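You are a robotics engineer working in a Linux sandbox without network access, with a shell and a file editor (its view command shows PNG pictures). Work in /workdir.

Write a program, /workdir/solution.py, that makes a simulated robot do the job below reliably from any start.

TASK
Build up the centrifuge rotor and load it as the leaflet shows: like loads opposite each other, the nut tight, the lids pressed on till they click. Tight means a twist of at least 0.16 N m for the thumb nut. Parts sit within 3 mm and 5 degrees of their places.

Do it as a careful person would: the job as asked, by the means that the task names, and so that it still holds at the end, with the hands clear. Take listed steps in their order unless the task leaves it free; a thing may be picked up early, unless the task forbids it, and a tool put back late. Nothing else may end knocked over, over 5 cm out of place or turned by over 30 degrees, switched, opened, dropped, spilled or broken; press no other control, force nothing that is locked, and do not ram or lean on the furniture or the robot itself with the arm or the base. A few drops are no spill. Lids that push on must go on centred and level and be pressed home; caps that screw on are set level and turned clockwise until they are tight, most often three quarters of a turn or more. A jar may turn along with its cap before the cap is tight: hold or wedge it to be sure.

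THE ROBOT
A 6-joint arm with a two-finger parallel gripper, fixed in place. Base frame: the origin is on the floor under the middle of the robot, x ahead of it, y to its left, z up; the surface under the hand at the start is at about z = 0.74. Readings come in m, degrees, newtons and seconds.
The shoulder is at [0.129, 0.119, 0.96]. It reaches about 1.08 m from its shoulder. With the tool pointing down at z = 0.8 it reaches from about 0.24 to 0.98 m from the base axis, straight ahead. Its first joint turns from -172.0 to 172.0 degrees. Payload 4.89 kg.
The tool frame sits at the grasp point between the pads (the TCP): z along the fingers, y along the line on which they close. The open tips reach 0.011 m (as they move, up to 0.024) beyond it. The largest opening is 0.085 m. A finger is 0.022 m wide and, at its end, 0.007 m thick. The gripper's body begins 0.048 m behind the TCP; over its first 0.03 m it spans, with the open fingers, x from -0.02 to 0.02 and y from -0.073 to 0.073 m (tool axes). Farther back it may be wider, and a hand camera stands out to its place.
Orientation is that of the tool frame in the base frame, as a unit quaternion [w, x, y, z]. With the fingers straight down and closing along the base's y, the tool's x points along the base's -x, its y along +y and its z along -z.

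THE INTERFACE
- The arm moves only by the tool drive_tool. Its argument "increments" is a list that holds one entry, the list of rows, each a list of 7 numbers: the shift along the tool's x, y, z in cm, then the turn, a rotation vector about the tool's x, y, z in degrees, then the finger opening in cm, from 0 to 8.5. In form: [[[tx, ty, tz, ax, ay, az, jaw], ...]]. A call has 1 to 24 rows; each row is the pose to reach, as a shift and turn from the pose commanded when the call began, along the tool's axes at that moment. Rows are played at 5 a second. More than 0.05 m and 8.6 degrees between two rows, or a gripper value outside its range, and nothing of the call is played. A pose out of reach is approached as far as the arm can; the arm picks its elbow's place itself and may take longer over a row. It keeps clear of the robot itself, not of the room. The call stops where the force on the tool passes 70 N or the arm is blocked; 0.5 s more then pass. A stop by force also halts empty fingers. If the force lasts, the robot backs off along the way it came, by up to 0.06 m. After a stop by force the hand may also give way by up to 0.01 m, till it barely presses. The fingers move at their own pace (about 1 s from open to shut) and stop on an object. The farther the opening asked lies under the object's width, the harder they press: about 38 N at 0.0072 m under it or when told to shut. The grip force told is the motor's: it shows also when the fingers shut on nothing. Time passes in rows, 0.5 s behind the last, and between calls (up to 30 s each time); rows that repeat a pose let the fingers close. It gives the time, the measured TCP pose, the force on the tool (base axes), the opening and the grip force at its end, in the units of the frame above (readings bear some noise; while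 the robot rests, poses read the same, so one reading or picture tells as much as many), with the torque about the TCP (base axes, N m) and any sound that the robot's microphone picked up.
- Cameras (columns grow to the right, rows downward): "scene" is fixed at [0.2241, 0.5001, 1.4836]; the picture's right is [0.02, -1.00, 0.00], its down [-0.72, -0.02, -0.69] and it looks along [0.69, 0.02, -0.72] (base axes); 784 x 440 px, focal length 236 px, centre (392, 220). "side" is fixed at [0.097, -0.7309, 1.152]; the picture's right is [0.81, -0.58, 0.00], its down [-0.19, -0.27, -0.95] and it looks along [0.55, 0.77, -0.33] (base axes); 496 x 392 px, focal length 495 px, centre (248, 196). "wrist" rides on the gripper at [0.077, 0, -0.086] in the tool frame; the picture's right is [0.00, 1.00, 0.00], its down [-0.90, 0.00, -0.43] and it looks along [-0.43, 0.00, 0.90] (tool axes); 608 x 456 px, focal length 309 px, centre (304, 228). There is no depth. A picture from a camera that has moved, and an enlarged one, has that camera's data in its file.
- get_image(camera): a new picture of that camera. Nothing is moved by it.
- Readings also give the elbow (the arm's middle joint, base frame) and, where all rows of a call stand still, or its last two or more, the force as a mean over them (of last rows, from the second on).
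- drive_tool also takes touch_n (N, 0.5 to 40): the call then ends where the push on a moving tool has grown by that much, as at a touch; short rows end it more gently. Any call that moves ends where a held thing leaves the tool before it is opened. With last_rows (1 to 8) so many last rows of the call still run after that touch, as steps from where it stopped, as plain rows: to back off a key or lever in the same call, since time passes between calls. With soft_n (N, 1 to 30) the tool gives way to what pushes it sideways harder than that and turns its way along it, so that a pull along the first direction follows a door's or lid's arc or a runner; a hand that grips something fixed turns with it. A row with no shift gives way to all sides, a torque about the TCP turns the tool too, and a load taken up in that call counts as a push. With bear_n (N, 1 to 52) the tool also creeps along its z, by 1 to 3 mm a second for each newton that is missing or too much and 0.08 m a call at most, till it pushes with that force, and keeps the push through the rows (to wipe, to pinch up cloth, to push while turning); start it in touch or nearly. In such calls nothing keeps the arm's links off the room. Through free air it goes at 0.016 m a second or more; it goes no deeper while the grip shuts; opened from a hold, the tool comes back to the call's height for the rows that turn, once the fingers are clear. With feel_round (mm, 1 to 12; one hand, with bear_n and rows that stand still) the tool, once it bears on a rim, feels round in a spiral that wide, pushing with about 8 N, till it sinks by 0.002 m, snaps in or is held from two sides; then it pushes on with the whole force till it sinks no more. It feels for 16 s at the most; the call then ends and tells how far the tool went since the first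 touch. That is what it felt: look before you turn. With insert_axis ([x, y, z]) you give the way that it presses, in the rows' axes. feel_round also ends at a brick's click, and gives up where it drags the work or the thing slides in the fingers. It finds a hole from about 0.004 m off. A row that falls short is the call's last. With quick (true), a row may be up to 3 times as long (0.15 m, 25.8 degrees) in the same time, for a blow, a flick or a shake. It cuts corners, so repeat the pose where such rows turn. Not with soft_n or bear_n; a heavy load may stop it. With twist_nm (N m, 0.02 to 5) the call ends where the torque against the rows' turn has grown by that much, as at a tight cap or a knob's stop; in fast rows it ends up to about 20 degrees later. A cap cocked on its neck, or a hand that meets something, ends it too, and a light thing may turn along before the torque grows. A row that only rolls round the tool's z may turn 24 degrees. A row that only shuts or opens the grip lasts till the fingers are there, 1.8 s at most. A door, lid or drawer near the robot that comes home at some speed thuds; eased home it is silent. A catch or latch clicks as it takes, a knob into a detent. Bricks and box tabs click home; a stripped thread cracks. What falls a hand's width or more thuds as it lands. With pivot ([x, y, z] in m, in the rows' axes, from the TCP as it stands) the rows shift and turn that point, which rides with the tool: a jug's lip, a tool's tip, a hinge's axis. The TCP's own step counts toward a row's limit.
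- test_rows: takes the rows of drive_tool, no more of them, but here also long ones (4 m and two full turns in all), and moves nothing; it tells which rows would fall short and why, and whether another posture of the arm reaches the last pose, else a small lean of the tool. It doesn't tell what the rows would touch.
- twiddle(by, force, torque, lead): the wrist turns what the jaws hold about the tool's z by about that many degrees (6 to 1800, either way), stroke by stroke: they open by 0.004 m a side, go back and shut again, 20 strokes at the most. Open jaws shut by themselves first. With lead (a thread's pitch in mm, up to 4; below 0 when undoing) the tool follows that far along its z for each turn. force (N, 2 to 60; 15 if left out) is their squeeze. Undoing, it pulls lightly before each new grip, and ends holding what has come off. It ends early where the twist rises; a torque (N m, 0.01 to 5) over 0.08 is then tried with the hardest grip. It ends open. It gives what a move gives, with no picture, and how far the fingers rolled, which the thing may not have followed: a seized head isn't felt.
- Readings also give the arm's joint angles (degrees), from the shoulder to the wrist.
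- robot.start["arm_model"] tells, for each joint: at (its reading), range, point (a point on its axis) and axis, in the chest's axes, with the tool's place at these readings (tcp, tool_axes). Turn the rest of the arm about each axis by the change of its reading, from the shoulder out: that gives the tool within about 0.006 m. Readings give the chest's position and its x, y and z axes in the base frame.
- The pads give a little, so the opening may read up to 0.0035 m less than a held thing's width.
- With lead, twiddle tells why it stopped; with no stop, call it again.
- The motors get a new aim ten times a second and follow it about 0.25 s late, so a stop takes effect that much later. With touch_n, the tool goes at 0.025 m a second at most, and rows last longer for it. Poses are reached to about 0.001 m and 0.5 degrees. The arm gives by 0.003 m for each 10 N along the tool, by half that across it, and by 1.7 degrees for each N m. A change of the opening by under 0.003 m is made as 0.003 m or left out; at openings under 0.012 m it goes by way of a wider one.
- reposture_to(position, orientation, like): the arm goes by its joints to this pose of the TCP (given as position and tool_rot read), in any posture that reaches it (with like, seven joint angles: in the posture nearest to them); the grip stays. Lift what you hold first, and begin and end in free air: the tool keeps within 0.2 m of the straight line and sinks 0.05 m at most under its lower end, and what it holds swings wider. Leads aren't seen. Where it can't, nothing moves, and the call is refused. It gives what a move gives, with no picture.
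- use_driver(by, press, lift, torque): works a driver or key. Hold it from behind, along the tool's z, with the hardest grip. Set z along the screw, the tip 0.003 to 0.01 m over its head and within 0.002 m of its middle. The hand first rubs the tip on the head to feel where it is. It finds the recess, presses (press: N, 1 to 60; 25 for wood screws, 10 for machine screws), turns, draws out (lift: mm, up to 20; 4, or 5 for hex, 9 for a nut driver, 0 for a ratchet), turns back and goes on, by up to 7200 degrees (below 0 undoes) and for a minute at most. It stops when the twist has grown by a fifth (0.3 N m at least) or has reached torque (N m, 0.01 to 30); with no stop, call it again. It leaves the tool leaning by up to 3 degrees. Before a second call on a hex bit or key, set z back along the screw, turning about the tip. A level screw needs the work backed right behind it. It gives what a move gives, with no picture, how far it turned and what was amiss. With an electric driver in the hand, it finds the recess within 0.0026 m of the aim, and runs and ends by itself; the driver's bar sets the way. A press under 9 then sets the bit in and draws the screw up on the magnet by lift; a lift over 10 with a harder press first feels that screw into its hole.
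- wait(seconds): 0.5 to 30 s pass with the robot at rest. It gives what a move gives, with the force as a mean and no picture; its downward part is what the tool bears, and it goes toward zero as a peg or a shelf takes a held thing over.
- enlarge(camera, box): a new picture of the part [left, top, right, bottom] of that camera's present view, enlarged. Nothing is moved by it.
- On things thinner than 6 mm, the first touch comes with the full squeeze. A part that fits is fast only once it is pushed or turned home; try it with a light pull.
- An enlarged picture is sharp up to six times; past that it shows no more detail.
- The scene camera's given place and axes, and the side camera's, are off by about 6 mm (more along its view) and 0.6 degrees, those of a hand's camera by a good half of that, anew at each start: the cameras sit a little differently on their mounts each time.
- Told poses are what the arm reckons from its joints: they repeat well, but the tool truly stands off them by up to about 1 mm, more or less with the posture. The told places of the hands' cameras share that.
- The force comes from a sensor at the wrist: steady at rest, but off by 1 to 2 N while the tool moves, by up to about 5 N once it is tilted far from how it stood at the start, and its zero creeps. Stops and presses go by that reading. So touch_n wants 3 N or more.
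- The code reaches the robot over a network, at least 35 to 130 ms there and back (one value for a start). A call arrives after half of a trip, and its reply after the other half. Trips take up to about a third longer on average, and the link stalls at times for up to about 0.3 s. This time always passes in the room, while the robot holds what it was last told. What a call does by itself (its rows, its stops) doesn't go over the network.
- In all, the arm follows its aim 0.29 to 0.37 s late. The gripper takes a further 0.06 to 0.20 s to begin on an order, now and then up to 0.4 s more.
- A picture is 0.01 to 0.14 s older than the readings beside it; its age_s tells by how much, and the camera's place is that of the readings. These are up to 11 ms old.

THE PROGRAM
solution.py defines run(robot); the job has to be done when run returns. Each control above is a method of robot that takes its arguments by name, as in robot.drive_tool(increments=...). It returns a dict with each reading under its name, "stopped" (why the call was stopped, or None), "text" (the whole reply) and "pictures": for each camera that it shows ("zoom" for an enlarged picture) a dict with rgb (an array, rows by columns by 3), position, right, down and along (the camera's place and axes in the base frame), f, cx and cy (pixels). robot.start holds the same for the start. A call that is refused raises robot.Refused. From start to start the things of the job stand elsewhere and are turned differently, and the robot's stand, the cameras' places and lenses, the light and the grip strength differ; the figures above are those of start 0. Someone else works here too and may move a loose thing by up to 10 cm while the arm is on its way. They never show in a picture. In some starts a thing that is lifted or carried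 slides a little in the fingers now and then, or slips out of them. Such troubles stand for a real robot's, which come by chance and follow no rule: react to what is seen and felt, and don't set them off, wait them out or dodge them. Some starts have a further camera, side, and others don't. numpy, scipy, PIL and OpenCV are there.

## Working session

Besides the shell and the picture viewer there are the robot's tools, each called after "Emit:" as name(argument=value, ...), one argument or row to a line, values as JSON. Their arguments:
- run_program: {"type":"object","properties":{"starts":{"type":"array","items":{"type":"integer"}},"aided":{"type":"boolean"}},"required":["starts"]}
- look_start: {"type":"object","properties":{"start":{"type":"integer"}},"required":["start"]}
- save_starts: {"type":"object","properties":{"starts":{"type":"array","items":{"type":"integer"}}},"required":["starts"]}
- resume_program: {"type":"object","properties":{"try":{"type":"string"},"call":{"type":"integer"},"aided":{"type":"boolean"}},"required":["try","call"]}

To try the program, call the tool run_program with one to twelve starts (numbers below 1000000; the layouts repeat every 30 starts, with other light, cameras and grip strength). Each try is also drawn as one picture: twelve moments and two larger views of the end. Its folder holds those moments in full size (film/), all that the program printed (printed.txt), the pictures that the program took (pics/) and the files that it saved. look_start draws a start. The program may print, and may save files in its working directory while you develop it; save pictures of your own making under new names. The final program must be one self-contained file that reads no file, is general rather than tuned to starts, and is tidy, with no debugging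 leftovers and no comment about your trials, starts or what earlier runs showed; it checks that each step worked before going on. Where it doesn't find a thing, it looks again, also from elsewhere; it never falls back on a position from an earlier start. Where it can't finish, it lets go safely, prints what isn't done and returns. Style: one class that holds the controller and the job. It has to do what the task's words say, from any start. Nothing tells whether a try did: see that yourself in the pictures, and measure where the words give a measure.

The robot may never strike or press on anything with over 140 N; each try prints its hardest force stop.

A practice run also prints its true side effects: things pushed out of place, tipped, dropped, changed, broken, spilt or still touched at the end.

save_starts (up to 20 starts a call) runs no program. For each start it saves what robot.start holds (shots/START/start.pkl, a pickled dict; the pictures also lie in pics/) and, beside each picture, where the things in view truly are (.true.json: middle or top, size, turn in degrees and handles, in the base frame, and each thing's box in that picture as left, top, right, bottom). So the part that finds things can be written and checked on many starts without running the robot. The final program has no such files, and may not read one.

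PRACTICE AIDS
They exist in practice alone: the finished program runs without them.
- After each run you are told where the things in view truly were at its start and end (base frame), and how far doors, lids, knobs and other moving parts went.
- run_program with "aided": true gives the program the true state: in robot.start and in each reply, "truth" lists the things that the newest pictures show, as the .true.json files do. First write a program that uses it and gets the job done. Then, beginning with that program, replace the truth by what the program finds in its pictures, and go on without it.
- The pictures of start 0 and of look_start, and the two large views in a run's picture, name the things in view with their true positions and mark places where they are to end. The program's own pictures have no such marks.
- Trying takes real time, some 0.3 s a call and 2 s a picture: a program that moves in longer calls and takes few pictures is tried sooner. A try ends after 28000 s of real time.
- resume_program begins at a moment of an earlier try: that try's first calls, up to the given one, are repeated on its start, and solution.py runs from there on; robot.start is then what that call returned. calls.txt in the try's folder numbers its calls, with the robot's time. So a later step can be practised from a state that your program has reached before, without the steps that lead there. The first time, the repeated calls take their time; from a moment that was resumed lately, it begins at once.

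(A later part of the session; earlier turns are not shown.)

```bash
cd /workdir; cat dev/p3_view.py dev/p4_arm.py
```

```text
# ---------------------------------------------------------------- pictures

def camera_pose(picture):
    pose = shift(*picture['position'])
    pose[:3, :3] = Rotation.from_matrix(np.c_[picture['right'], picture['down'], picture['along']]).as_matrix()
    return pose


def project(view, points):
    local = carry(inverse(view.pose), points)
    depth = np.maximum(local[..., 2], 1e-3)
    return view.f * local[..., :2] / depth[..., None] + view.centre, depth


def rays(view, pixels):
    flat = (np.asarray(pixels, float) - view.centre) / view.f
    return np.concatenate([flat, np.ones(flat.shape[:-1] + (1,))], -1) @ view.pose[:3, :3].T


def softened(view, sigma):
    grade = max(-1, int(round(2 * np.log2(sigma))))
    if grade not in view.made:
        view.made[grade] = cv2.GaussianBlur(view.rgb * np.uint16(64), (0, 0), 2 ** (grade / 2))
    return view.made[grade]


def read(image, pixels):
    pixels = (pixels - 0.5).astype(np.float32)
    return cv2.remap(image, pixels[..., 0], pixels[..., 1], cv2.INTER_LINEAR,
                     borderMode=cv2.BORDER_REPLICATE)


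def in_frame(view, pixels, margin=3):
    return ((pixels > margin) & (pixels < np.array(view.rgb.shape[1::-1]) - margin)).all(-1)


def showing(view, shape, pose, others=()):
    """Indices of the shape's edge samples that the view should show."""
    edges = shape.edges
    middle, depth = project(view, carry(pose, [0, 0, shape.height / 2]))
    if not in_frame(view, middle, -2 * view.f * np.hypot(shape.radius, shape.height / 2) / depth):
        return np.zeros(0, int)
    eye = carry(inverse(pose), view.pose[:3, 3])
    sight = unit(eye - edges[:, :3])
    one, other = dot(sight, edges[:, 6:9]), dot(sight, edges[:, 9:12])
    outline = one * other < 0
    crease = (edges[:, 12] > 0) & (np.minimum(one, other) > 0)
    end_on = np.abs(dot(sight, edges[:, 3:6])) > 0.97
    index = np.flatnonzero((outline | crease) & ~end_on)
    index = index[in_frame(view, project(view, carry(pose, edges[index, :3]))[0])]
    index = index[~behind(edges[index, :3], eye, shape.solid)]
    return index[~behind(carry(pose, edges[index, :3]), view.pose[:3, 3], others, 0.7 * MM)]


def match_edges(view, edges, reach):
    """Looks across each edge sample, as far as reach (m), for a step in the picture.

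    Gives the pixels, their normals, the step's offset along them, its weight, and the
    metres to a pixel.
    """
    pixels, depth = project(view, edges[:, :3])
    along = unit(project(view, edges[:, :3] + 1e-4 * edges[:, 3:6])[0] - pixels)
    across = along[:, ::-1] * [1, -1]
    scale = depth / view.f
    span = max(reach / np.median(scale), 2.0)
    step = max(span / 7, 0.6)
    offsets = np.arange(-10, 11) * step
    image = softened(view, max(0.8 * step, 0.8))
    line = pixels[:, None] + offsets[:, None] * across[:, None]
    tracks = [read(image, line + k * 2 * step * along[:, None]) * (1.8 / view.white.mean()) for k in (-1, 0, 1)]
    profile = sum(tracks) / 3
    change, drift = profile[:, 2:] - profile[:, :-2], (tracks[2] - tracks[0])[:, 2:-2]
    slope = np.sqrt(dot(change, change))
    faint = 1.5 + np.percentile(slope, 25)
    before, middle, after = slope[:, :-2], slope[:, 1:-1], slope[:, 2:]
    peak = (middle >= before) & (middle > after)
    place = offsets[2:-2] + step * 0.5 * (before - after) / np.minimum(before - 2 * middle + after, -1e-6)
    strength = peak * middle ** 2 / (middle ** 2 + faint ** 2 + 1.5 * dot(drift, drift))
    best = (strength * middle ** 0.3 * np.exp(-np.minimum((place / span) ** 2, 9))).argmax(1)
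    rows = np.arange(len(best))
    weight = strength[rows, best]
    return pixels, across, np.where(weight > 0, place[rows, best], span), weight, scale



# ---------------------------------------------------------------- the arm and its hand

def hand_at(x, y, z, yaw, lean=0.0):
    """The tool pointing down, turned by yaw and leaning about its closing axis."""
    return shift(x, y, z) @ turn('z', yaw) @ turn('y', 180 + lean)


def measure_arm(start):
    """The link lengths and joint ranges, from the arm's own model."""
    model = start['arm_model']
    base, shoulder, _, elbow, wrist, knuckle, flange = np.array(model['point'])
    side, reach, spin = np.array(model['axis'])[[1, 5, 6]]
    centre = knuckle + reach * ((flange - knuckle) @ reach)
    return Record(foot=base + start['chest position'], side=(knuckle - base) @ side,
                  upper=np.linalg.norm(np.cross(elbow - shoulder, side)),
                  fore=np.linalg.norm(np.cross(wrist - elbow, side)),
                  wrist=np.linalg.norm(centre - knuckle), hand=(model['tcp'] - centre) @ spin,
                  limits=np.delete(np.array(model['range']), 2, axis=0))


def joints_for(arm, tool):
    """The six joint angles (degrees) for a tool pose, elbow up; None if it is out of reach."""
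    centre = tool[:3, 3] - arm.hand * tool[:3, 2] - arm.foot
    radius = np.hypot(*centre[:2])
    if radius < arm.side + 0.05:
        return None
    swing = np.arctan2(centre[1], centre[0]) - np.arcsin(arm.side / radius)
    out = np.array([np.cos(swing), np.sin(swing), 0.0])
    side = np.array([-out[1], out[0], 0.0])
    link = unit(np.cross(tool[:3, 2], side))
    wrist = centre - arm.wrist * link
    span = np.array([wrist @ out, wrist[2]])
    bend = (span @ span - arm.upper ** 2 - arm.fore ** 2) / (2 * arm.upper * arm.fore)
    if abs(bend) > 1:
        return None
    bend = np.arccos(bend)
    lift = np.arctan2(*span) - np.arctan2(arm.fore * np.sin(bend), arm.upper + arm.fore * np.cos(bend))
    return np.degrees([swing, lift, bend, lift + bend + np.arctan2(link[2], link @ out),
                       np.arccos(np.clip(tool[:3, 2] @ side, -1, 1)),
                       np.arctan2(link @ tool[:3, 1], -link @ tool[:3, 0])])


def posture(arm, angles):
    """The tool pose at these joint angles, and the chain of points from elbow to wrist."""
    swing, lift, bend, tip, tilt, spin = np.radians(angles)
    out = np.array([np.cos(swing), np.sin(swing), 0.0])
    side = np.array([-out[1], out[0], 0.0])
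    link = np.cos(tip - lift - bend) * out + np.sin(tip - lift - bend) * UP
    elbow = arm.foot + arm.upper * (np.sin(lift) * out + np.cos(lift) * UP)
    wrist = elbow + arm.fore * (np.sin(lift + bend) * out + np.cos(lift + bend) * UP)
    centre = wrist + arm.side * side + arm.wrist * link
    z = np.cos(tilt) * side + np.sin(tilt) * np.cross(side, link)
    x = -np.cos(spin) * link - np.sin(spin) * np.cross(z, link)
    tool = shift(*centre + arm.hand * z)
    tool[:3, :3] = np.c_[x, np.cross(z, x), z]
    return tool, np.array([elbow, wrist, wrist + arm.side * side, centre])


def rows_between(start, goal, step=0.045):
    """How many rows it takes from one pose to another, with at most step (m) and 8 degrees to a row."""
    six = as_six(inverse(start) @ goal)
    return max(np.linalg.norm(six[:3]) / step, np.degrees(np.linalg.norm(six[3:])) / 8)


def line(start, goal, step=0.045):
    six, count = as_six(inverse(start) @ goal), int(rows_between(start, goal, step)) + 1
    return [start @ nudge(six * k / count) for k in range(1, count + 1)]


def arc(arm, start, goal):
    """The poses of the way on which all joints turn evenly."""
    ends = joints_for(arm, start), joints_for(arm, goal)
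    way = [posture(arm, angles)[0] for angles in np.linspace(*ends, 9)]
    count = 8 * max(map(rows_between, way, way[1:]))
    return [posture(arm, angles)[0] for angles in np.linspace(*ends, int(count) + 2)[1:]]


def lean_of(tool):
    return np.degrees(np.arccos(np.clip(-tool[2, 2], -1, 1)))


def tip_reach(width):
    """How far the finger tips reach beyond the tool's origin at this opening."""
    return np.sqrt(0.0565 ** 2 - (width / 2 - 0.005) ** 2) - 0.0314


def hand_blocks(width):
    """The hand in the tool frame: pads first, then links, palm, body and camera."""
    h, t = width / 2 / MM, tip_reach(width) / MM
    finger = [(11, (h, h + 6.5), (t - 37.5, t)), (7.5, (h + 6.5, h + 13.5), (t - 45, t - 6)),
              (14, (h, h + 32), (t - 60, t - 38)), (19.5, (20, 61 + 12 * h / 42.5), (-95, t - 55))]
    return [block(*sizes, turn('z', a)) for sizes in finger for a in (0, 180)] + [
        block(20, 42, (-100, -48)), block(36, 36, (-220, -97)),
        block((-57, -33), 15, (-122, -78)), block((62, 100), 13, (-118, -78))]


@functools.lru_cache(None)
def hand_points(millimetres):
    """Points all over the hand at this opening."""
    points = []
    for pose, half in hand_blocks(millimetres * MM):
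        spacing = 0.007 if half.min() < 0.005 else 0.016
        grid = np.array(list(itertools.product(*[np.linspace(-1, 1, int(2 * h / spacing) + 2) for h in half])))
        points.append(carry(pose, grid[np.abs(grid).max(1) == 1] * half))
    return np.vstack(points)


@functools.lru_cache(None)
def holds_for(name):
    """The ways to hold a kind of part: the tool's pose in the part's frame, widths and a cost."""
    kind, holds = next(kind for kind in KINDS if kind.name == name), []
    for rank, (closing, width, heights) in enumerate(kind.grips):
        for (order, height), lean, bite in itertools.product(enumerate(heights), range(-165, 181, 15), (8, 4, 0)):
            tool = (hand_at(0, 0, height * MM, closing - 90, lean) @ shift(z=bite * MM - tip_reach(width * MM)))
            openings = [opening for opening in (round(width) + extra for extra in (18, 11, 7))
                        if gap(carry(tool, hand_points(opening)), kind.hull) > 1.0 * MM
                        and gap(carry(tool @ shift(z=-0.02), hand_points(opening)), kind.hull) > 1.0 * MM]
            if openings and kind.height / MM - height + bite >= 4.5:
                holds.append(Record(tool=tool, width=round(width), openings=openings,
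                                    cost=1.5 * rank + 0.5 * order + (8 - bite) / 4))
    return holds
```

```bash
cd /workdir; cat dev/p5_find.py
```

```text
# ---------------------------------------------------------------- fitting shapes to pictures

HUES = {'red': (0, 20, 0.4), 'yellow': (45, 19, 0.45), 'green': (135, 27, 0.33),
        'teal': (186, 20, 0.2), 'blue': (222, 17, 0.4)}


def tint(view, paint):
    """Where a view shows one of the parts' colours, as 0 or 255."""
    if paint not in view.made:
        balanced = cv2.GaussianBlur(view.rgb, (0, 0), 0.7) / view.white.astype(np.float32)
        hue, sat, value = cv2.split(cv2.cvtColor(balanced, cv2.COLOR_RGB2HSV))
        masks = {name: (np.abs((hue + 180 - middle) % 360 - 180) < half) & (sat > least) & (value > 0.16)
                 for name, (middle, half, least) in HUES.items()}
        masks['black'] = (value < 0.36) & ((sat < 0.35) | (value < 0.16))
        masks['plain'] = (value > 0.3) & (sat < 0.2)
        for name, mask in masks.items():
            view.made[name] = cv2.dilate(mask * np.uint8(255), np.ones((3, 3))) & unhidden(view)
    return view.made[paint]


def unhidden(view):
    """Where the hand leaves the view free, as 0 or 255."""
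    if 'free' not in view.made:
        rows, cols = view.rgb.shape[:2]
        eye, pixels = view.pose[:3, 3], np.mgrid[4:cols:8, 4:rows:8].T
        hidden = behind(eye + rays(view, pixels).reshape(-1, 3), eye, view.hand, 2 * MM)
        view.made['free'] = cv2.resize(~hidden.reshape(pixels.shape[:2]) * np.uint8(255), (cols, rows))
    return view.made['free']


def edge_runs(view):
    """How the edges in a view run if they are level, as the cosine and sine of twice the angle."""
    if 'runs' not in view.made:
        rows, cols = view.rgb.shape[:2]
        picture = cv2.GaussianBlur(view.rgb.astype(np.float32), (0, 0), 0.7)
        u, v = ((np.arange(n, dtype=np.float32) + 0.5 - float(c)) / float(view.f)
                for n, c in zip((cols, rows), view.centre))
        du, dv = cv2.Sobel(picture, -1, 1, 0), cv2.Sobel(picture, -1, 0, 1)
        dx, dy = (du * (a - c * u[None, :, None]) + dv * (b - c * v[:, None, None])
                  for a, b, c in view.pose[:2, :3].tolist())
        runs = cv2.merge([np.einsum('ijk,ijk->ij', a, b) for a, b in ((dx + dy, dx - dy), (dx, 2 * dy))])
        runs /= (np.einsum('ijk,ijk->ij', dx, dx) + np.einsum('ijk,ijk->ij', dy, dy)
                 + float(0.2 * view.white.mean()) ** 2)[..., None]
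        runs = cv2.GaussianBlur(runs, (0, 0), 1.6 * MM * view.f / (view.pose[2, 3] - TABLE))
        view.made['runs'] = runs * (unhidden(view) > 0)[..., None]
    return view.made['runs']


def warped(view, image, origin, right, down, size):
    """An image of the view, laid on the plane grid with this origin and these steps."""
    lens = np.array([[view.f, 0, view.centre[0] - 0.5], [0, view.f, view.centre[1] - 0.5], [0, 0, 1]])
    matrix = lens @ view.pose[:3, :3].T @ np.c_[right, down, origin - view.pose[:3, 3]]
    return cv2.warpPerspective(image, matrix, size, flags=cv2.INTER_LINEAR | cv2.WARP_INVERSE_MAP)


def misfit(view, kind, pose, reach, others):
    """For each edge sample in view: its point, the way it is pulled, how far, and the weight."""
    edges = moved(kind.edges[showing(view, kind, pose, view.hand + others)], pose)
    if len(edges) < 12:
        return None
    pixels, across, offset, strength, scale = match_edges(view, edges, reach)
    local = carry(inverse(view.pose), edges[:, :3])
    pull = np.c_[across, -(across * local[:, :2]).sum(1) / local[:, 2]] @ view.pose[:3, :3].T
    miss = offset * scale
    length = edges[:, 14] * np.linalg.norm(np.cross(edges[:, 3:6], unit(edges[:, :3] - view.pose[:3, 3])), axis=1)
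    weight = strength * length / max(0.02, length.sum() / 6) / (1 + (miss / np.maximum(reach / 2, scale)) ** 2) ** 2
    blur = np.hypot(0.4 * MM, 0.8 * scale)
    return Record(points=edges[:, :3], pixels=pixels, across=across, painted=edges[:, 13] > 0, length=length,
                  pull=pull, miss=miss, weight=4 * weight / blur ** 2, scale=scale, blur=blur,
                  met=strength * np.exp(-(miss / blur) ** 2))


def distinct_length(found):
    """The length that each sample stands for, shared out where several edges fall on one line."""
    apart = (found.pixels[:, None] - found.pixels) * found.scale[:, None, None]
    across = dot(apart, found.across[:, None])
    along = np.sqrt(np.abs(dot(apart, apart) - across ** 2))
    near = np.exp(-(across / (2 * found.blur[:, None])) ** 2) * np.maximum(0, 1 - along / 0.006)
    return found.length / np.maximum(1, near @ found.length / 0.006)


def spread(x, y, z, about_x, about_y, about_z):
    """What is expected of a pose's error (mm, degrees), as a covariance."""
    return np.diag(np.r_[np.array([x, y, z]) * MM, np.radians([about_x, about_y, about_z])] ** 2)


ON_TABLE = spread(20, 20, 0.01, 0.01, 0.01, 30)
AS_LYING = spread(8, 8, 0.2, 0.3, 0.3, 15)
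AS_TUMBLED = spread(8, 8, 5, 10, 10, 15)
AS_FITTED = spread(3, 3, 0.2, 0.3, 0.3, 3)
AS_HELD = spread(0.5, 0.5, 0.5, 1.0, 0.3, 1.0)
CHANCE = 0.2                               # the share of edges that clutter shows anyway


def fit(kind, pose, views, others, prior=ON_TABLE, frame=None, reaches=(4, 3, 2, 1.2, 0.8)):
    """The pose near the given one at which the kind's edges best meet those in the views."""
    frame = shift(*middle_of(kind, pose)) if frame is None else frame
    local, six, firmness = inverse(frame) @ pose, np.zeros(6), np.linalg.inv(prior)
    for reach in reaches:
        matrix, vector = firmness.copy(), -firmness @ six
        for found in filter(None, (misfit(view, kind, pose, reach * MM, others) for view in views)):
            pull = found.pull @ frame[:3, :3]
            rows = np.c_[pull, np.cross(carry(inverse(frame), found.points), pull)]
            matrix += rows.T @ (rows * found.weight[:, None])
            vector += rows.T @ (found.weight * found.miss)
        six = as_six(nudge(np.linalg.solve(matrix, vector)) @ nudge(six))
        pose = frame @ nudge(six) @ local
    return pose


def support(kind, pose, views, others, coloured=False):
    """How well the views bear out the kind at this pose.

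    Gives the share of its edges that they show, less if asked and the colour is wrong, the
    length of these edges, and a rating that grows with both.
    """
    met = total = shown = painted = count = 1e-9
    for view in views:
        found = misfit(view, kind, pose, 1.0 * MM, others)
        if found:
            length = distinct_length(found)
            met, total, count = met + found.met @ length, total + length.sum(), count + 1
            if coloured:
                shown += read(tint(view, kind.paint), found.pixels[None])[0] / 255 @ (found.painted * length)
                painted += found.painted @ length
    met *= np.clip(shown / (0.35 * painted), kind.clear, 1)
    return Record(kind=kind, pose=pose, share=met / (total + 0.001), length=total + 0.001,
                  rating=(met - CHANCE * total) / np.sqrt(count))


def best_fit(kind, starts, views, others, prior, frame=None):
    """The best share of edges shown and its pose, from pairs of a handicap and a pose to begin at."""
    best, rank, usual = None, -1, None
    for handicap, start in starts:
        if rank < 0.95 - 5 * handicap:
            found = support(kind, fit(kind, start, views, others, prior, frame), views, others)
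            usual = usual or found.length
            value = CHANCE + (found.share - CHANCE) * min(found.length / usual, 1.5) - handicap
            if value > rank:
                best, rank = found, value
    return best.share, best.pose


def middle_of(kind, pose):
    return carry(pose, [0, 0, kind.height / 2])


def end_for_end(kind, pose):
    """A part's pose with its top where its foot is."""
    middle = middle_of(kind, pose)
    if abs(pose[2, 2]) < 0.5:
        return shift(*middle) @ turn('z', 180) @ shift(*-middle) @ pose
    return pose @ shift(z=kind.height) @ turn('x', 180)


CELL, RISE = 0.003, 0.005


def patch_of(views, low, high):
    """The part of the table between two corners, as these views show it."""
    size = tuple(int(count) for count in (np.array(high) - low) / CELL)
    return Record(views=views, low=np.array(low), size=size, maps={})


def level_map(patch, storey, name):
    """The mean of the views' edge runs, or of a colour, at a height over a patch of the table."""
    if (storey, name) not in patch.maps:
        grid = np.r_[patch.low, TABLE + storey * RISE], [CELL, 0, 0], [0, CELL, 0], patch.size
        total = np.zeros(patch.size[::-1] + (1 + (name == 'runs'),), np.float32)
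        for view in patch.views:
            image = edge_runs(view) if name == 'runs' else unhidden(view) if name == 'free' else tint(view, name)
            cv2.accumulate(warped(view, image, *grid), total)
        layers = cv2.split(total)
        if name != 'free':
            count = level_map(patch, storey, 'free')[0] + 80
            layers = [layer * (255 if name == 'runs' else 1) / count for layer in layers]
        patch.maps[storey, name] = layers
    return patch.maps[storey, name]


def guesses(patch, kind, rest):
    """Scores and poses, the likeliest first, for a kind that rests on the patch in the given way."""
    above = Record(pose=shift(z=3) @ turn('x', 180), f=100, centre=np.array([50, 50]), rgb=np.zeros((100, 100)))
    edges = moved(kind.edges[showing(above, kind, rest)], rest)
    edges = edges[np.unique(np.round(edges[:, :3] / (kind.radius / 5 + MM)), axis=0, return_index=True)[1]]
    painted = edges[edges[:, 13] > 0]
    painted = painted[::len(painted) // 12 + 1]
    span = (kind.period or 1) if abs(rest[2, 2]) > 0.9 else 360
    extent = np.hypot(edges[:, 0], edges[:, 1]).max()
    pad = int(extent / CELL) + 2
    height, width = patch.size[1] - 2 * pad, patch.size[0] - 2 * pad

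    def window(edge, name):
        col, row = np.round(edge[:2] / CELL).astype(int) + pad
        return [layer[row:row + height, col:col + width] for layer in level_map(patch, round(edge[2] / RISE), name)]

    best, best_yaw, score, colour = np.zeros((4, height, width), np.float32)
    for yaw in np.linspace(0, span, int(np.radians(span) * extent / 0.006) + 1, endpoint=False):
        score[:] = colour[:] = 0
        for edge in moved(edges, turn('z', yaw)):
            angle = 2 * np.arctan2(edge[3], -edge[4])
            for layer, factor in zip(window(edge, 'runs'), (np.cos(angle), np.sin(angle))):
                cv2.scaleAdd(layer, factor / len(edges), score, score)
        for edge in moved(painted, turn('z', yaw)):
            cv2.scaleAdd(window(edge, kind.paint)[0], 1 / (0.6 * len(painted)), colour, colour)
        score *= np.clip(colour, kind.clear, 1, out=colour)
        best_yaw[score > best] = yaw
        np.maximum(best, score, out=best)
    peaks = np.argwhere((best == cv2.dilate(best, np.ones((7, 7)))) & (best > 0.1))
    for row, col in sorted(peaks.tolist(), key=lambda peak: -best[tuple(peak)])[:60]:
        x, y = patch.low + (np.array([col, row]) + pad) * CELL
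        yield best[row, col], shift(x, y, TABLE) @ turn('z', best_yaw[row, col]) @ rest


def raised_points(one, other):
    """Points above the table that two views from side by side both show clearly."""
    base = other.pose[:3, 3] - one.pose[:3, 3]
    right = unit(base)
    down = unit(np.cross(right, UP))
    ahead, f, size = np.cross(right, down), 260, (760, 480)
    corner = ahead - (size[0] * right + size[1] * down) / (2 * f)
    greys, frees = ([warped(view, image(view), view.pose[:3, 3] + corner, right / f, down / f, size)
                     for view in (one, other)]
                    for image in (lambda view: cv2.cvtColor(view.rgb, cv2.COLOR_RGB2GRAY), unhidden))
    least = int(f * np.linalg.norm(base) / (one.pose[2, 3] - TABLE + 0.9))
    matcher = cv2.StereoBM_create(80, 11)
    matcher.setMinDisparity(least)
    matcher.setTextureThreshold(900)
    matcher.setUniquenessRatio(25)
    matcher.setDisp12MaxDiff(1)
    matcher.setSpeckleWindowSize(60)
    matcher.setSpeckleRange(12)
    disparity = matcher.compute(*greys) / 16
    frees = [cv2.erode(free, np.ones((15, 15))) > 200 for free in frees]
    rows, cols = np.nonzero((disparity > least) & frees[0])
    disparity = disparity[rows, cols]
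    points = one.pose[:3, 3] + ((corner + (cols[:, None] * right + rows[:, None] * down) / f)
                                * (f * np.linalg.norm(base) / disparity)[:, None])
    return points[frees[1][rows, cols - disparity.astype(int)] & (points[:, 2] > TABLE + 0.025)]


def solids(things):
    return [piece for thing in things for piece in placed(thing.kind.solid, thing.pose)]


def hulls(things):
    return [piece for thing in things for piece in placed(thing.kind.hull, thing.pose)]


def skin(kind, pose):
    return carry(pose, kind.edges[kind.skin, :3])


def clearance(kind, pose, things):
    """The room between a part at this pose and the things; below zero if they overlap."""
    def body(kind, pose):
        return np.vstack([skin(kind, pose), *[where[:3, 3] for where, _ in placed(kind.hull, pose)]])

    def racked(kind, pose, other):
        return other is RACK and not kind.period and pose[2, 2] > 0.9

    near = [thing for thing in things
            if np.linalg.norm(thing.pose[:2, 3] - pose[:2, 3]) < thing.kind.radius + kind.radius + 0.13
            and not racked(kind, pose, thing.kind) and not racked(thing.kind, thing.pose, kind)]
    return min([gap(body(kind, pose), hulls(near)),
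                *[gap(body(thing.kind, thing.pose), placed(kind.hull, pose)) for thing in near]])


def as_laid_out(kind):
    """How a kind is most likely found: lids on their side, tubes in the rack, all else upright."""
    return [shift(z=0.005)] if kind is TUBE else [kind.rests[kind is LID]]


def lying_flat(kind):
    return kind.rests + as_laid_out(kind) * (kind is TUBE)


def tumbled(kind):
    """The ways in which a part that fell may lie: flat or leaning, on the table or on other things."""
    if not kind.grips:
        return []
    leaning = [grounded(kind.edges, turn('x', tip) @ turn('z', spin)) for tip in range(15, 180, 15)
               for spin in np.linspace(0, kind.period, int(kind.period / 22 * np.sin(np.radians(tip))) + 1, False)]
    return ([shift(z=z) @ rest for z in (0, 0.011, 0.035, 0.068, 0.088) for rest in kind.rests]
            + [shift(z=z) @ rest for z in (0, 0.011, 0.035) for rest in leaning])


def camera_mount(mount, views, marks):
    """The hand camera's place in the tool frame on which the views agree about the marks' tops.

    Gives the mount and the typical disagreement that is left (m).
    """
    tops = np.array([carry(mark.pose, [0, 0, mark.kind.height]) for mark in marks])
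    sightings = []
    for view, (k, mark) in itertools.product(views, enumerate(marks)):
        others = solids(other for other in marks if other is not mark)
        shown = len(showing(view, mark.kind, mark.pose, view.hand + others))
        if shown > 0.8 * len(showing(view, mark.kind, mark.pose)) > 30:
            prior = spread(30, 30, 12, 1, 1, 10)
            pose = fit(mark.kind, mark.pose, [view], others, prior, reaches=(8, 6, 4, 3, 2, 1.2))
            if support(mark.kind, pose, [view], others, True).share > 0.4:
                top = carry(inverse(view.pose), carry(pose, [0, 0, mark.kind.height]))
                sightings.append((inverse(view.tool), k, top[:2] / top[2]))
    if len(sightings) < 12:
        return mount, np.inf
    backs, index, seen = (np.array(column) for column in zip(*sightings))

    def misses(x):
        points = np.c_[tops[:, :2] + x[6:].reshape(-1, 2) * MM, tops[:, 2], np.ones(len(tops))][index]
        local = np.einsum('nij,nj->ni', inverse(mount @ nudge(x[:6] * MM)) @ backs, points)
        return np.r_[((local[:, :2] / local[:, 2:3] - seen) / 0.001).ravel(), x[:6] / 10]

    best = optimize.least_squares(misses, np.zeros(6 + 2 * len(marks)), loss='soft_l1')
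    return mount @ nudge(best.x[:6] * MM), np.median(np.abs(best.fun)) * 0.001
```

```bash
cd /workdir; sed -n 1,400p dev/p6_job.py
```

```text
# ---------------------------------------------------------------- the job

CRUISE = TABLE + 0.145                     # nothing of the hand or its load travels lower
SIGHT = turn('y', -11)[:3, 2]              # the middle of what the fingers leave free in the picture
ROOM_LOW, ROOM_CELL, ROOM_SIZE = np.array([-0.2, -1.1, TABLE]), 0.01, (160, 220, 60)
REACHABLE = (-0.1, -0.95), (1.3, 1.05)


class RotorJob:
    """Builds up and loads the rotor. A step that goes wrong raises RuntimeError and is tried anew."""

    def __init__(self, robot):
        self.robot = robot
        self.arm = measure_arm(robot.start)
        self.seats, self.things, self.held, self.sounds = empty_seats(), [], None, ''
        self.note(robot.start)
        self.aim, self.jaw = self.tool, WIDEST
        self.first = robot.start['pictures']['wrist']
        self.mount = self.told_mount = inverse(self.tool) @ camera_pose(self.first)
        self.cast = np.ones(3)
        self.room, self.clutter = np.ones(ROOM_SIZE), None
        self.ground = None                 # the outline of the table's part on which things were found
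        self.mishap = None                 # a place at which things may no longer be as known
        self.spurned = []                  # holds that failed
        self.blocked = []                  # tool poses at which the arm got stuck
        self.refuted = []                  # things that were not as thought
        self.sweeps = self.setbacks = 0

    # ------------------------------------------------------------ moving

    def note(self, reply):
        w, x, y, z = reply['tool_rot']
        self.tool = shift(*reply['position'])
        self.tool[:3, :3] = Rotation.from_quat([x, y, z, w]).as_matrix()
        self.width = reply['grip_width']
        self.sounds += str(reply.get('heard', ''))
        if self.held:
            self.held.pose = self.tool @ self.held.grip
        return reply

    def rows(self, poses):
        rows, last = [], np.zeros(3)
        for pose in poses:
            six = as_six(inverse(self.aim) @ pose)
            last = min(six[3:], six[3:] - 2 * np.pi * unit(six[3:]), key=lambda way: np.linalg.norm(way - last))
            rows.append(np.r_[100 * six[:3], np.degrees(last), 100 * self.jaw].tolist())
        return [rows]

    def drive(self, poses, **stops):
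        """Plays the poses; tells whether one of the stops that were asked for ended the move."""
        for first in range(0, len(poses), 21):
            before, chunk = self.aim, poses[first:first + 21]
            reply = self.note(self.robot.drive_tool(increments=self.rows(chunk), **stops))
            astray = rows_between(self.tool, chunk[-1], 0.016) > 0.25
            self.aim = self.tool if reply['stopped'] or astray else chunk[-1]
            if self.held and (self.width < self.held.width - 4 * MM or 'left the tool' in str(reply['stopped'])):
                part, self.held = self.held, None
                self.lose(part, 'slipped out of the fingers')
            if reply['stopped'] and stops:
                return True
            if reply['stopped'] or any(key.startswith('out of reach') for key in reply):
                self.retrace([before] + chunk)
                raise RuntimeError('the arm did not get there')
        return False

    def retrace(self, way):
        """Goes back to the beginning of a way on which the arm got stuck."""
        self.aim = self.tool
        self.blocked.append(self.tool)
        passed = way[:max(1, np.argmin([rows_between(pose, self.tool) for pose in way]))]
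        self.note(self.robot.drive_tool(increments=self.rows(line(self.aim, passed[-1]) + passed[-2::-1])))
        self.aim = self.tool

    def close_in(self, goal, touch, step=0.004):
        """Moves the tool from where it truly stands to the goal, but stops at a touch."""
        goal = goal @ inverse(self.tool) @ self.aim
        step = max(step, rows_between(self.aim, goal, 1e-3) * 1e-3 / 20)
        return self.drive(line(self.aim, goal, step), touch_n=touch)

    def set_jaw(self, opening):
        self.jaw = min(opening, WIDEST)
        self.drive([self.aim] * 2)

    def back_off(self, opening):
        """Opens the fingers and draws them back along their length."""
        self.set_jaw(opening)
        away = self.aim @ shift(z=-0.055)
        self.drive(line(self.aim, away, 0.015) + [away])

    def outline(self):
        """Points on the hand and on what it holds, in the tool frame."""
        points = hand_points(round(self.width / MM))
        return np.vstack([points, skin(self.held.kind, self.held.grip)]) if self.held else points

    def raised(self, tool, outline):
        return shift(z=max(0, CRUISE - carry(tool, outline)[:, 2].min())) @ tool

    def free_room(self, points):
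        """How far the nearest of the points is from whatever stands about that is no part."""
        cells = ((points - ROOM_LOW) / ROOM_CELL).T
        return ndimage.map_coordinates(self.room, cells, order=1, mode='nearest').min()

    def slack(self, angles):
        """How far the joints are from the ends of their ranges."""
        return min((angles - self.arm.limits[:, 0]).min(), (self.arm.limits[:, 1] - angles).min())

    def headroom(self, tool, outline):
        """The room left around hand and forearm at this pose; None where the arm can't take it."""
        angles = joints_for(self.arm, tool)
        if angles is None or self.slack(angles) < 0:
            return None
        chain = posture(self.arm, angles)[1]
        links = np.vstack([np.linspace(a, b, n) for a, b, n in zip(chain, chain[1:], (9, 4, 3))])
        return min(self.free_room(carry(tool, outline)), self.free_room(links) - 0.06,
                   links[:, 2].min() - 0.06 - TABLE, gap(links, hulls(self.others()), 0.16) - 0.06)

    def route(self, start, goal):
        """Poses from one raised pose to another that keep clear of tall things."""
        outline, best = self.outline()[::3], (-np.inf, None)
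        for radius, rise in itertools.product((2.0, 0.6, 0.45), (0, 0.04, 0.1, 0.17)):
            stops = [start, goal]
            if (radius, rise) != (2.0, 0):
                outward = [(pose[:3, 3] - self.arm.foot) * [1, 1, 0] for pose in stops]
                stops[1:1] = [shift(*rise * UP - unit(out) * max(0, np.linalg.norm(out) - radius)) @ pose
                              for pose, out in zip(stops, outward)]
            if any(self.headroom(pose, outline) is None for pose in stops):
                continue
            way = [pose for a, b in zip(stops, stops[1:]) for pose in arc(self.arm, a, b) + [b]]
            room = min(min(self.headroom(pose, outline) or 0, carry(pose, outline)[:, 2].min() - CRUISE + 0.04)
                       for pose in way)
            if room > best[0] + 0.003:
                best = room, way
            if room > 0.03:
                break
        if best[0] < 0.003:
            raise RuntimeError('there is no free way for the arm')
        return best[1]

    def rise(self, more=0.0):
        """The poses that lift the hand straight up to where it may travel."""
        return line(self.aim, shift(z=more) @ self.raised(self.aim, self.outline()))

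    def travel(self, goal):
        """Goes up and over to the goal, which lies high enough."""
        way = self.rise()
        self.drive(way + way[-1:] * (len(way) > 1) + self.route(way[-1], goal))

    def playable(self, poses):
        """Whether the robot itself finds nothing against passing through these poses."""
        way, last = [], self.aim
        for pose in poses:
            steps = arc(self.arm, last, pose)
            way += steps[::-len(steps) // 3][::-1]
            last = pose
        try:
            return 'would fall short' not in self.robot.test_rows(increments=self.rows(way))
        except self.robot.Refused:
            return True

    # ------------------------------------------------------------ looking

    def picture(self, points=None):
        """A picture of the hand camera, enlarged around the points if some are given."""
        if points is None:
            shot = self.robot.get_image(camera='wrist')['pictures']['wrist']
        else:
            size = np.array(self.first['rgb'].shape[1::-1])
            lens = Record(pose=self.tool @ self.mount, f=self.first['f'], centre=size / 2)
            pixels = np.clip(project(lens, points)[0], 0, size)
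            half = size / 2 * np.clip((1.15 * np.ptp(pixels, axis=0) / size).max() + 0.05, 1 / 6, 1)
            middle = np.clip((pixels.min(0) + pixels.max(0)) / 2, half, size - half)
            box = np.r_[middle - half, middle + half].round().astype(int).tolist()
            shot = self.robot.enlarge(camera='wrist', box=box)['pictures']['zoom']
        tool = camera_pose(shot) @ inverse(self.told_mount)
        tool[:3, 3] = self.tool[:3, 3]
        self.tool = tool
        if self.held:
            self.held.pose = tool @ self.held.grip
        return Record(rgb=shot['rgb'], f=shot['f'], centre=np.array([shot['cx'], shot['cy']]), tool=tool,
                      pose=tool @ self.mount, hand=placed(hand_blocks(self.width)[:-3], tool), made={},
                      white=self.cast * max(np.percentile(shot['rgb'][::4, ::4].mean(2), 92), 30))

    def close_up(self, thing):
        return self.picture(skin(thing.kind, thing.pose))

    def facing(self, point, yaw, lean, distance):
        """The tool pose that puts a point in the middle of the free part of the picture."""
        tool = hand_at(0, 0, 0, heading(point - self.arm.foot) + yaw, lean)
        tool[:3, 3] = point - tool[:3, :3] @ (self.mount[:3, 3] + distance * SIGHT)
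        return tool

    def look_at(self, point, yaw, lean, distance):
        """Turns the camera to a point, as nearly as it can with this yaw from looking outward and this lean."""
        outline = self.outline()
        options = itertools.product((0, -30, 30, -60, 60, -90, 90, 135, -135), (5, -15, -35), (0, 0.06, 0.14))
        for turned, leaning, farther in sorted(options, key=lambda o: abs(o[0]) + 1.5 * abs(o[1] - lean) + 300 * o[2]):
            tool = self.raised(self.facing(point, yaw + turned, leaning, distance + farther), outline)
            if self.strain(tool, outline) < 4 + lean_of(tool) / 15 and self.playable([tool]):
                return self.travel(tool)
        raise RuntimeError('there is no place to look from')

    def sweep(self):
        """Pairs of pictures over all that the arm can reach: from above, then facing outward."""
        views, spots, other = [], [], self.sweeps % 2
        self.sweeps += 1
        for azimuths, yaw, lean, radius in [(np.linspace(-56, 70, 8 + other), -90, 11, 0.58 - 0.06 * other),
                                            (np.linspace(62, -48, 6 + other), 0, -14, 0.92 - 0.06 * other)]:
            for azimuth in azimuths[::1 if self.tool[1, 3] < 0.08 else -1]:
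                point = self.arm.foot * [1, 1, 0] + turn('z', azimuth)[:3, 0] * radius + TABLE * UP
                spots.append(self.facing(point, yaw, lean, 0.49 / np.cos(np.radians(11 - lean))))
        if self.ground is None:
            self.drive(line(self.aim, shift(z=max(0, TABLE + 0.38 - self.aim[2, 3])) @ self.aim))
        else:
            self.travel(spots[0])
        self.jaw = WIDEST
        for spot, side in itertools.product(spots, (-0.025, 0.025)):
            self.drive(arc(self.arm, self.aim, spot @ shift(y=side)) + [spot @ shift(y=side)])
            views.append(self.picture())
        pixels = np.vstack([view.rgb[::4, ::4].reshape(-1, 3) for view in views])
        white = np.median(pixels[pixels.min(1) >= 0.75 * np.percentile(pixels.min(1), 95)], axis=0)
        self.cast = white / white.mean()
        for view in views:
            view.white = self.cast * view.white.mean()
        return views

    def map_room(self, points):
        """Keeps the distance to whatever the points show, taken as solid down to the table."""
        cells = np.round((points - ROOM_LOW) / ROOM_CELL).astype(int)
        cells, counts = np.unique(cells[((cells >= 0) & (cells < ROOM_SIZE)).all(1)], axis=0, return_counts=True)
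        heights = np.zeros(ROOM_SIZE[:2], int)
        np.maximum.at(heights, tuple(cells[counts > 3, :2].T), cells[counts > 3, 2])
        labels = ndimage.label(ndimage.binary_dilation(heights, np.ones((3, 3))))[0]
        heights[np.bincount(labels.ravel(), heights.ravel() > 0)[labels] < 30] = 0
        solid = (np.arange(ROOM_SIZE[2]) <= heights[..., None]) & (heights[..., None] > 0)
        self.room = ndimage.distance_transform_edt(~solid) * ROOM_CELL if solid.any() else np.ones(ROOM_SIZE)

    def survey(self):
        """Finds the loose things and what else stands about; the first time, also the camera's true place."""
        first, views = self.ground is None, self.sweep()
        pairs = list(zip(views[::2], views[1::2]))
        views = [view for view in views if (view.rgb.min(2) > 0.6 * view.white.min()).mean() > 0.1]
        if first:
            points = np.vstack([raised_points(*pair) for pair in pairs])
            self.map_room(points[points[:, 2] > CRUISE])
            self.calibrate(views)
        self.clutter = np.vstack([raised_points(*pair) for pair in pairs])
        self.revise(views, *REACHABLE, *[(as_laid_out, 0.4)] * first, (lying_flat, 0.28))
        if first:
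            self.ground = cv2.convexHull(np.float32([thing.pose[:2, 3] for thing in self.things]))

    def calibrate(self, views):
        """Finds the hand camera's true place by looking at the coloured parts from all round."""
        self.things, patch = [], patch_of(views, *REACHABLE)
        for kind in (BLUE, YELLOW, BOTTLE, TUBE):
            for score, pose in guesses(patch, kind, as_laid_out(kind)[0]):
                if score > 0.4 - 0.02 * self.setbacks and self.missing(kind) and self.could_rest(kind, pose, 8 * MM):
                    self.add(kind, fit(kind, pose, views, []))
        marks, near = self.things, []
        if len(marks) < 3:
            raise RuntimeError('too few parts are in view')
        places = np.array([mark.pose[:3, 3] for mark in marks])
        crowd = np.exp(-dot(places - places[:, None], places - places[:, None]) / 0.12 ** 2).sum(1)
        for yaw in (-135, -45, 45, 135):
            self.look_at(places[crowd.argmax()] + 0.06 * UP, yaw, 5, 0.24)
            near.append(self.picture())
        for _ in range(2):
            self.mount, error = camera_mount(self.mount, views + near, marks)
            for view in views + near:
                view.pose = view.tool @ self.mount
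            for mark in marks:
                mark.pose = fit(mark.kind, mark.pose, views, self.hiders(mark))
        if error > 0.002:
            raise RuntimeError('the pictures do not agree with each other')
        self.things = []

    def search(self, point):
        """Looks around a point from all sides for whatever is missing, and then everywhere if need be."""
        self.drive(self.rise())
        self.set_jaw(WIDEST)
        point, views = np.r_[point[:2], TABLE + 0.03], []
        yaws = np.array([-135, -45, 45, 135]) + 25 * (self.setbacks % 3 - 1)
        for yaw in yaws[::1 if wrap(heading(-self.tool[:, 0]) - heading(point - self.arm.foot)) < 0 else -1]:
            self.look_at(point, yaw, -15, 0.3)
            views.append(self.picture())
        self.revise(views, point[:2] - 0.24, point[:2] + 0.24, (lying_flat, 0.42), (tumbled, 0.3))
        self.mishap = None
        if any(map(self.missing, KINDS)):
            self.survey()

    # ------------------------------------------------------------ keeping track of things

    def others(self, thing=None):
        """The things that stand about, but for this one."""
        return [other for other in self.things if other is not thing and other is not self.held]

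    def hiders(self, thing):
        return solids(other for other in self.things if other is not thing)

    def loose(self, kind):
        return [thing for thing in self.things if thing.kind is kind and not thing.seated]

    def missing(self, kind):
        return kind.count - sum(thing.kind is kind for thing in self.things)

    def add(self, kind, pose):
        self.things.append(Record(kind=kind, pose=pose, seated=False, stray=self.ground is not None))

    def lose(self, thing, why):
        """Gives a thing up as missing, to be looked for next."""
        self.things = [other for other in self.things if other is not thing]
        self.mishap = middle_of(thing.kind, thing.pose)
        raise RuntimeError('the %s %s' % (thing.kind.name, why))

    def base_of(self, seat):
        return seat.on.part if seat.on else next(iter(self.loose(STAND)), None)

    def place_of(self, seat):
        return level(self.base_of(seat).pose) @ seat.pose

    def open_seats(self):
        return [seat for seat in self.seats if not seat.part and self.base_of(seat)]

    def occupy(self, seat, part):
        """Counts the part as seated if it is at the seat."""
        error = inverse(self.place_of(seat)) @ part.pose
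        twist = wrap(heading(error[:, 0]), part.kind.period) if part.kind.period else 0
        x, y, z = middle_of(part.kind, error) - [0, 0, part.kind.height / 2]
        if np.hypot(x, y) < 4.5 * MM and abs(z) < 3 * MM and error[2, 2] > np.cos(np.radians(5)) and abs(twist) < 5:
            seat.part, seat.done, part.seated = part, part.kind is not NUT, True
        return part.seated

    def candidates(self, patch, kind, rests):
        """The poses in which the patch may show a thing of this kind that rests in one of the given ways."""
        hiders, count, found = self.hiders(None), 2 * self.missing(kind) + 6, []
        groups = [list(guesses(patch, kind, rest)) for rest in rests(kind)]
        if rests is tumbled:
            groups, count = [sorted(itertools.chain(*groups), key=lambda guess: -guess[0])[:1500]], 70
        for group in groups:
            for pose in itertools.islice((pose for _, pose in group if self.could_rest(kind, pose, 8 * MM)), count):
                for start in [pose, end_for_end(kind, pose)][:2 if abs(pose[2, 2]) < 0.5 else 1]:
                    prior = AS_TUMBLED if rests is tumbled else ON_TABLE
                    fitted = fit(kind, start, patch.views, hiders, prior, reaches=(5, 4, 3, 2, 1.5))
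                    found.append(support(kind, fitted, patch.views, hiders, True))
                    found[-1].rating *= 0.5 ** self.doubts(kind, fitted)
        return found

    def identify(self, patch, kinds, *rounds):
        """Adds the missing things of these kinds; a round has the ways they may rest and the support asked for."""
        found = []
        for rests, least in rounds:
            for kind in filter(self.missing, kinds):
                found += self.candidates(patch, kind, rests)
            for best in sorted(found, key=lambda entry: -entry.rating):
                if best.share > least and self.missing(best.kind) and self.could_rest(best.kind, best.pose, 3 * MM):
                    self.add(best.kind, best.pose)

    def doubts(self, kind, pose):
        """How often a thing that was thought to be at this pose has not been found there."""
        return sum(thing.kind is kind and rows_between(thing.pose, pose, 0.005) < 1 for thing in self.refuted)

    def could_rest(self, kind, pose, margin):
        """Whether a thing at this pose would be free of others, and either lie flat or be propped up."""
        points = skin(kind, pose)
        height = points[:, 2].min() - TABLE
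        flat = height < 0.006 and any(abs(rest[2, :3]) @ abs(pose[2, :3]) > 0.995 for rest in kind.rests)
        apart = clearance(kind, pose, self.things)
        overhead = np.r_[middle_of(kind, pose)[:2], CRUISE]
        return min(apart, height) > -margin and (flat or apart < margin) and self.free_room(overhead[None]) > 0.01

    def revise(self, views, low, high, *rounds):
        """Brings what is known of the things between two corners in line with the views."""
        patch = patch_of(views, low, high)
        for thing in self.others():
            if not thing.seated and self.confirm(thing, views, ON_TABLE) < 0.3:
                self.things = self.others(thing)
                if thing.kind is STAND:
                    self.follow(thing, patch)
        for seat in self.open_seats():
            if self.missing(seat.kind):
                pose = fit(seat.kind, self.place_of(seat), views, self.hiders(None), AS_TUMBLED)
                if support(seat.kind, pose, views, self.hiders(None), True).share > 0.45:
                    self.add(seat.kind, pose)
        self.identify(patch, [STAND, RACK], rounds[0])
        self.identify(patch, KINDS, *rounds)
        for seat in self.open_seats():
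            any(self.occupy(seat, part) for part in self.loose(seat.kind) if part.kind is not LID)
        for pose, half in hulls(self.things):
            self.clutter = self.clutter[(np.abs(carry(inverse(pose), self.clutter)) > half + 0.022).any(1)]
        self.map_room(self.clutter)

    def follow(self, stand, patch):
        """Finds the stand anew, and takes along what has been built on it."""
        built = [stand] + [thing for thing in self.things if thing.seated]
        self.things = [thing for thing in self.things if not thing.seated]
        self.identify(patch, [STAND], (as_laid_out, 0.3))
        if not self.missing(STAND):
            found = self.things.pop().pose
            change = found @ turn('z', -90 * round(heading((inverse(stand.pose) @ found)[:, 0]) / 90))
```

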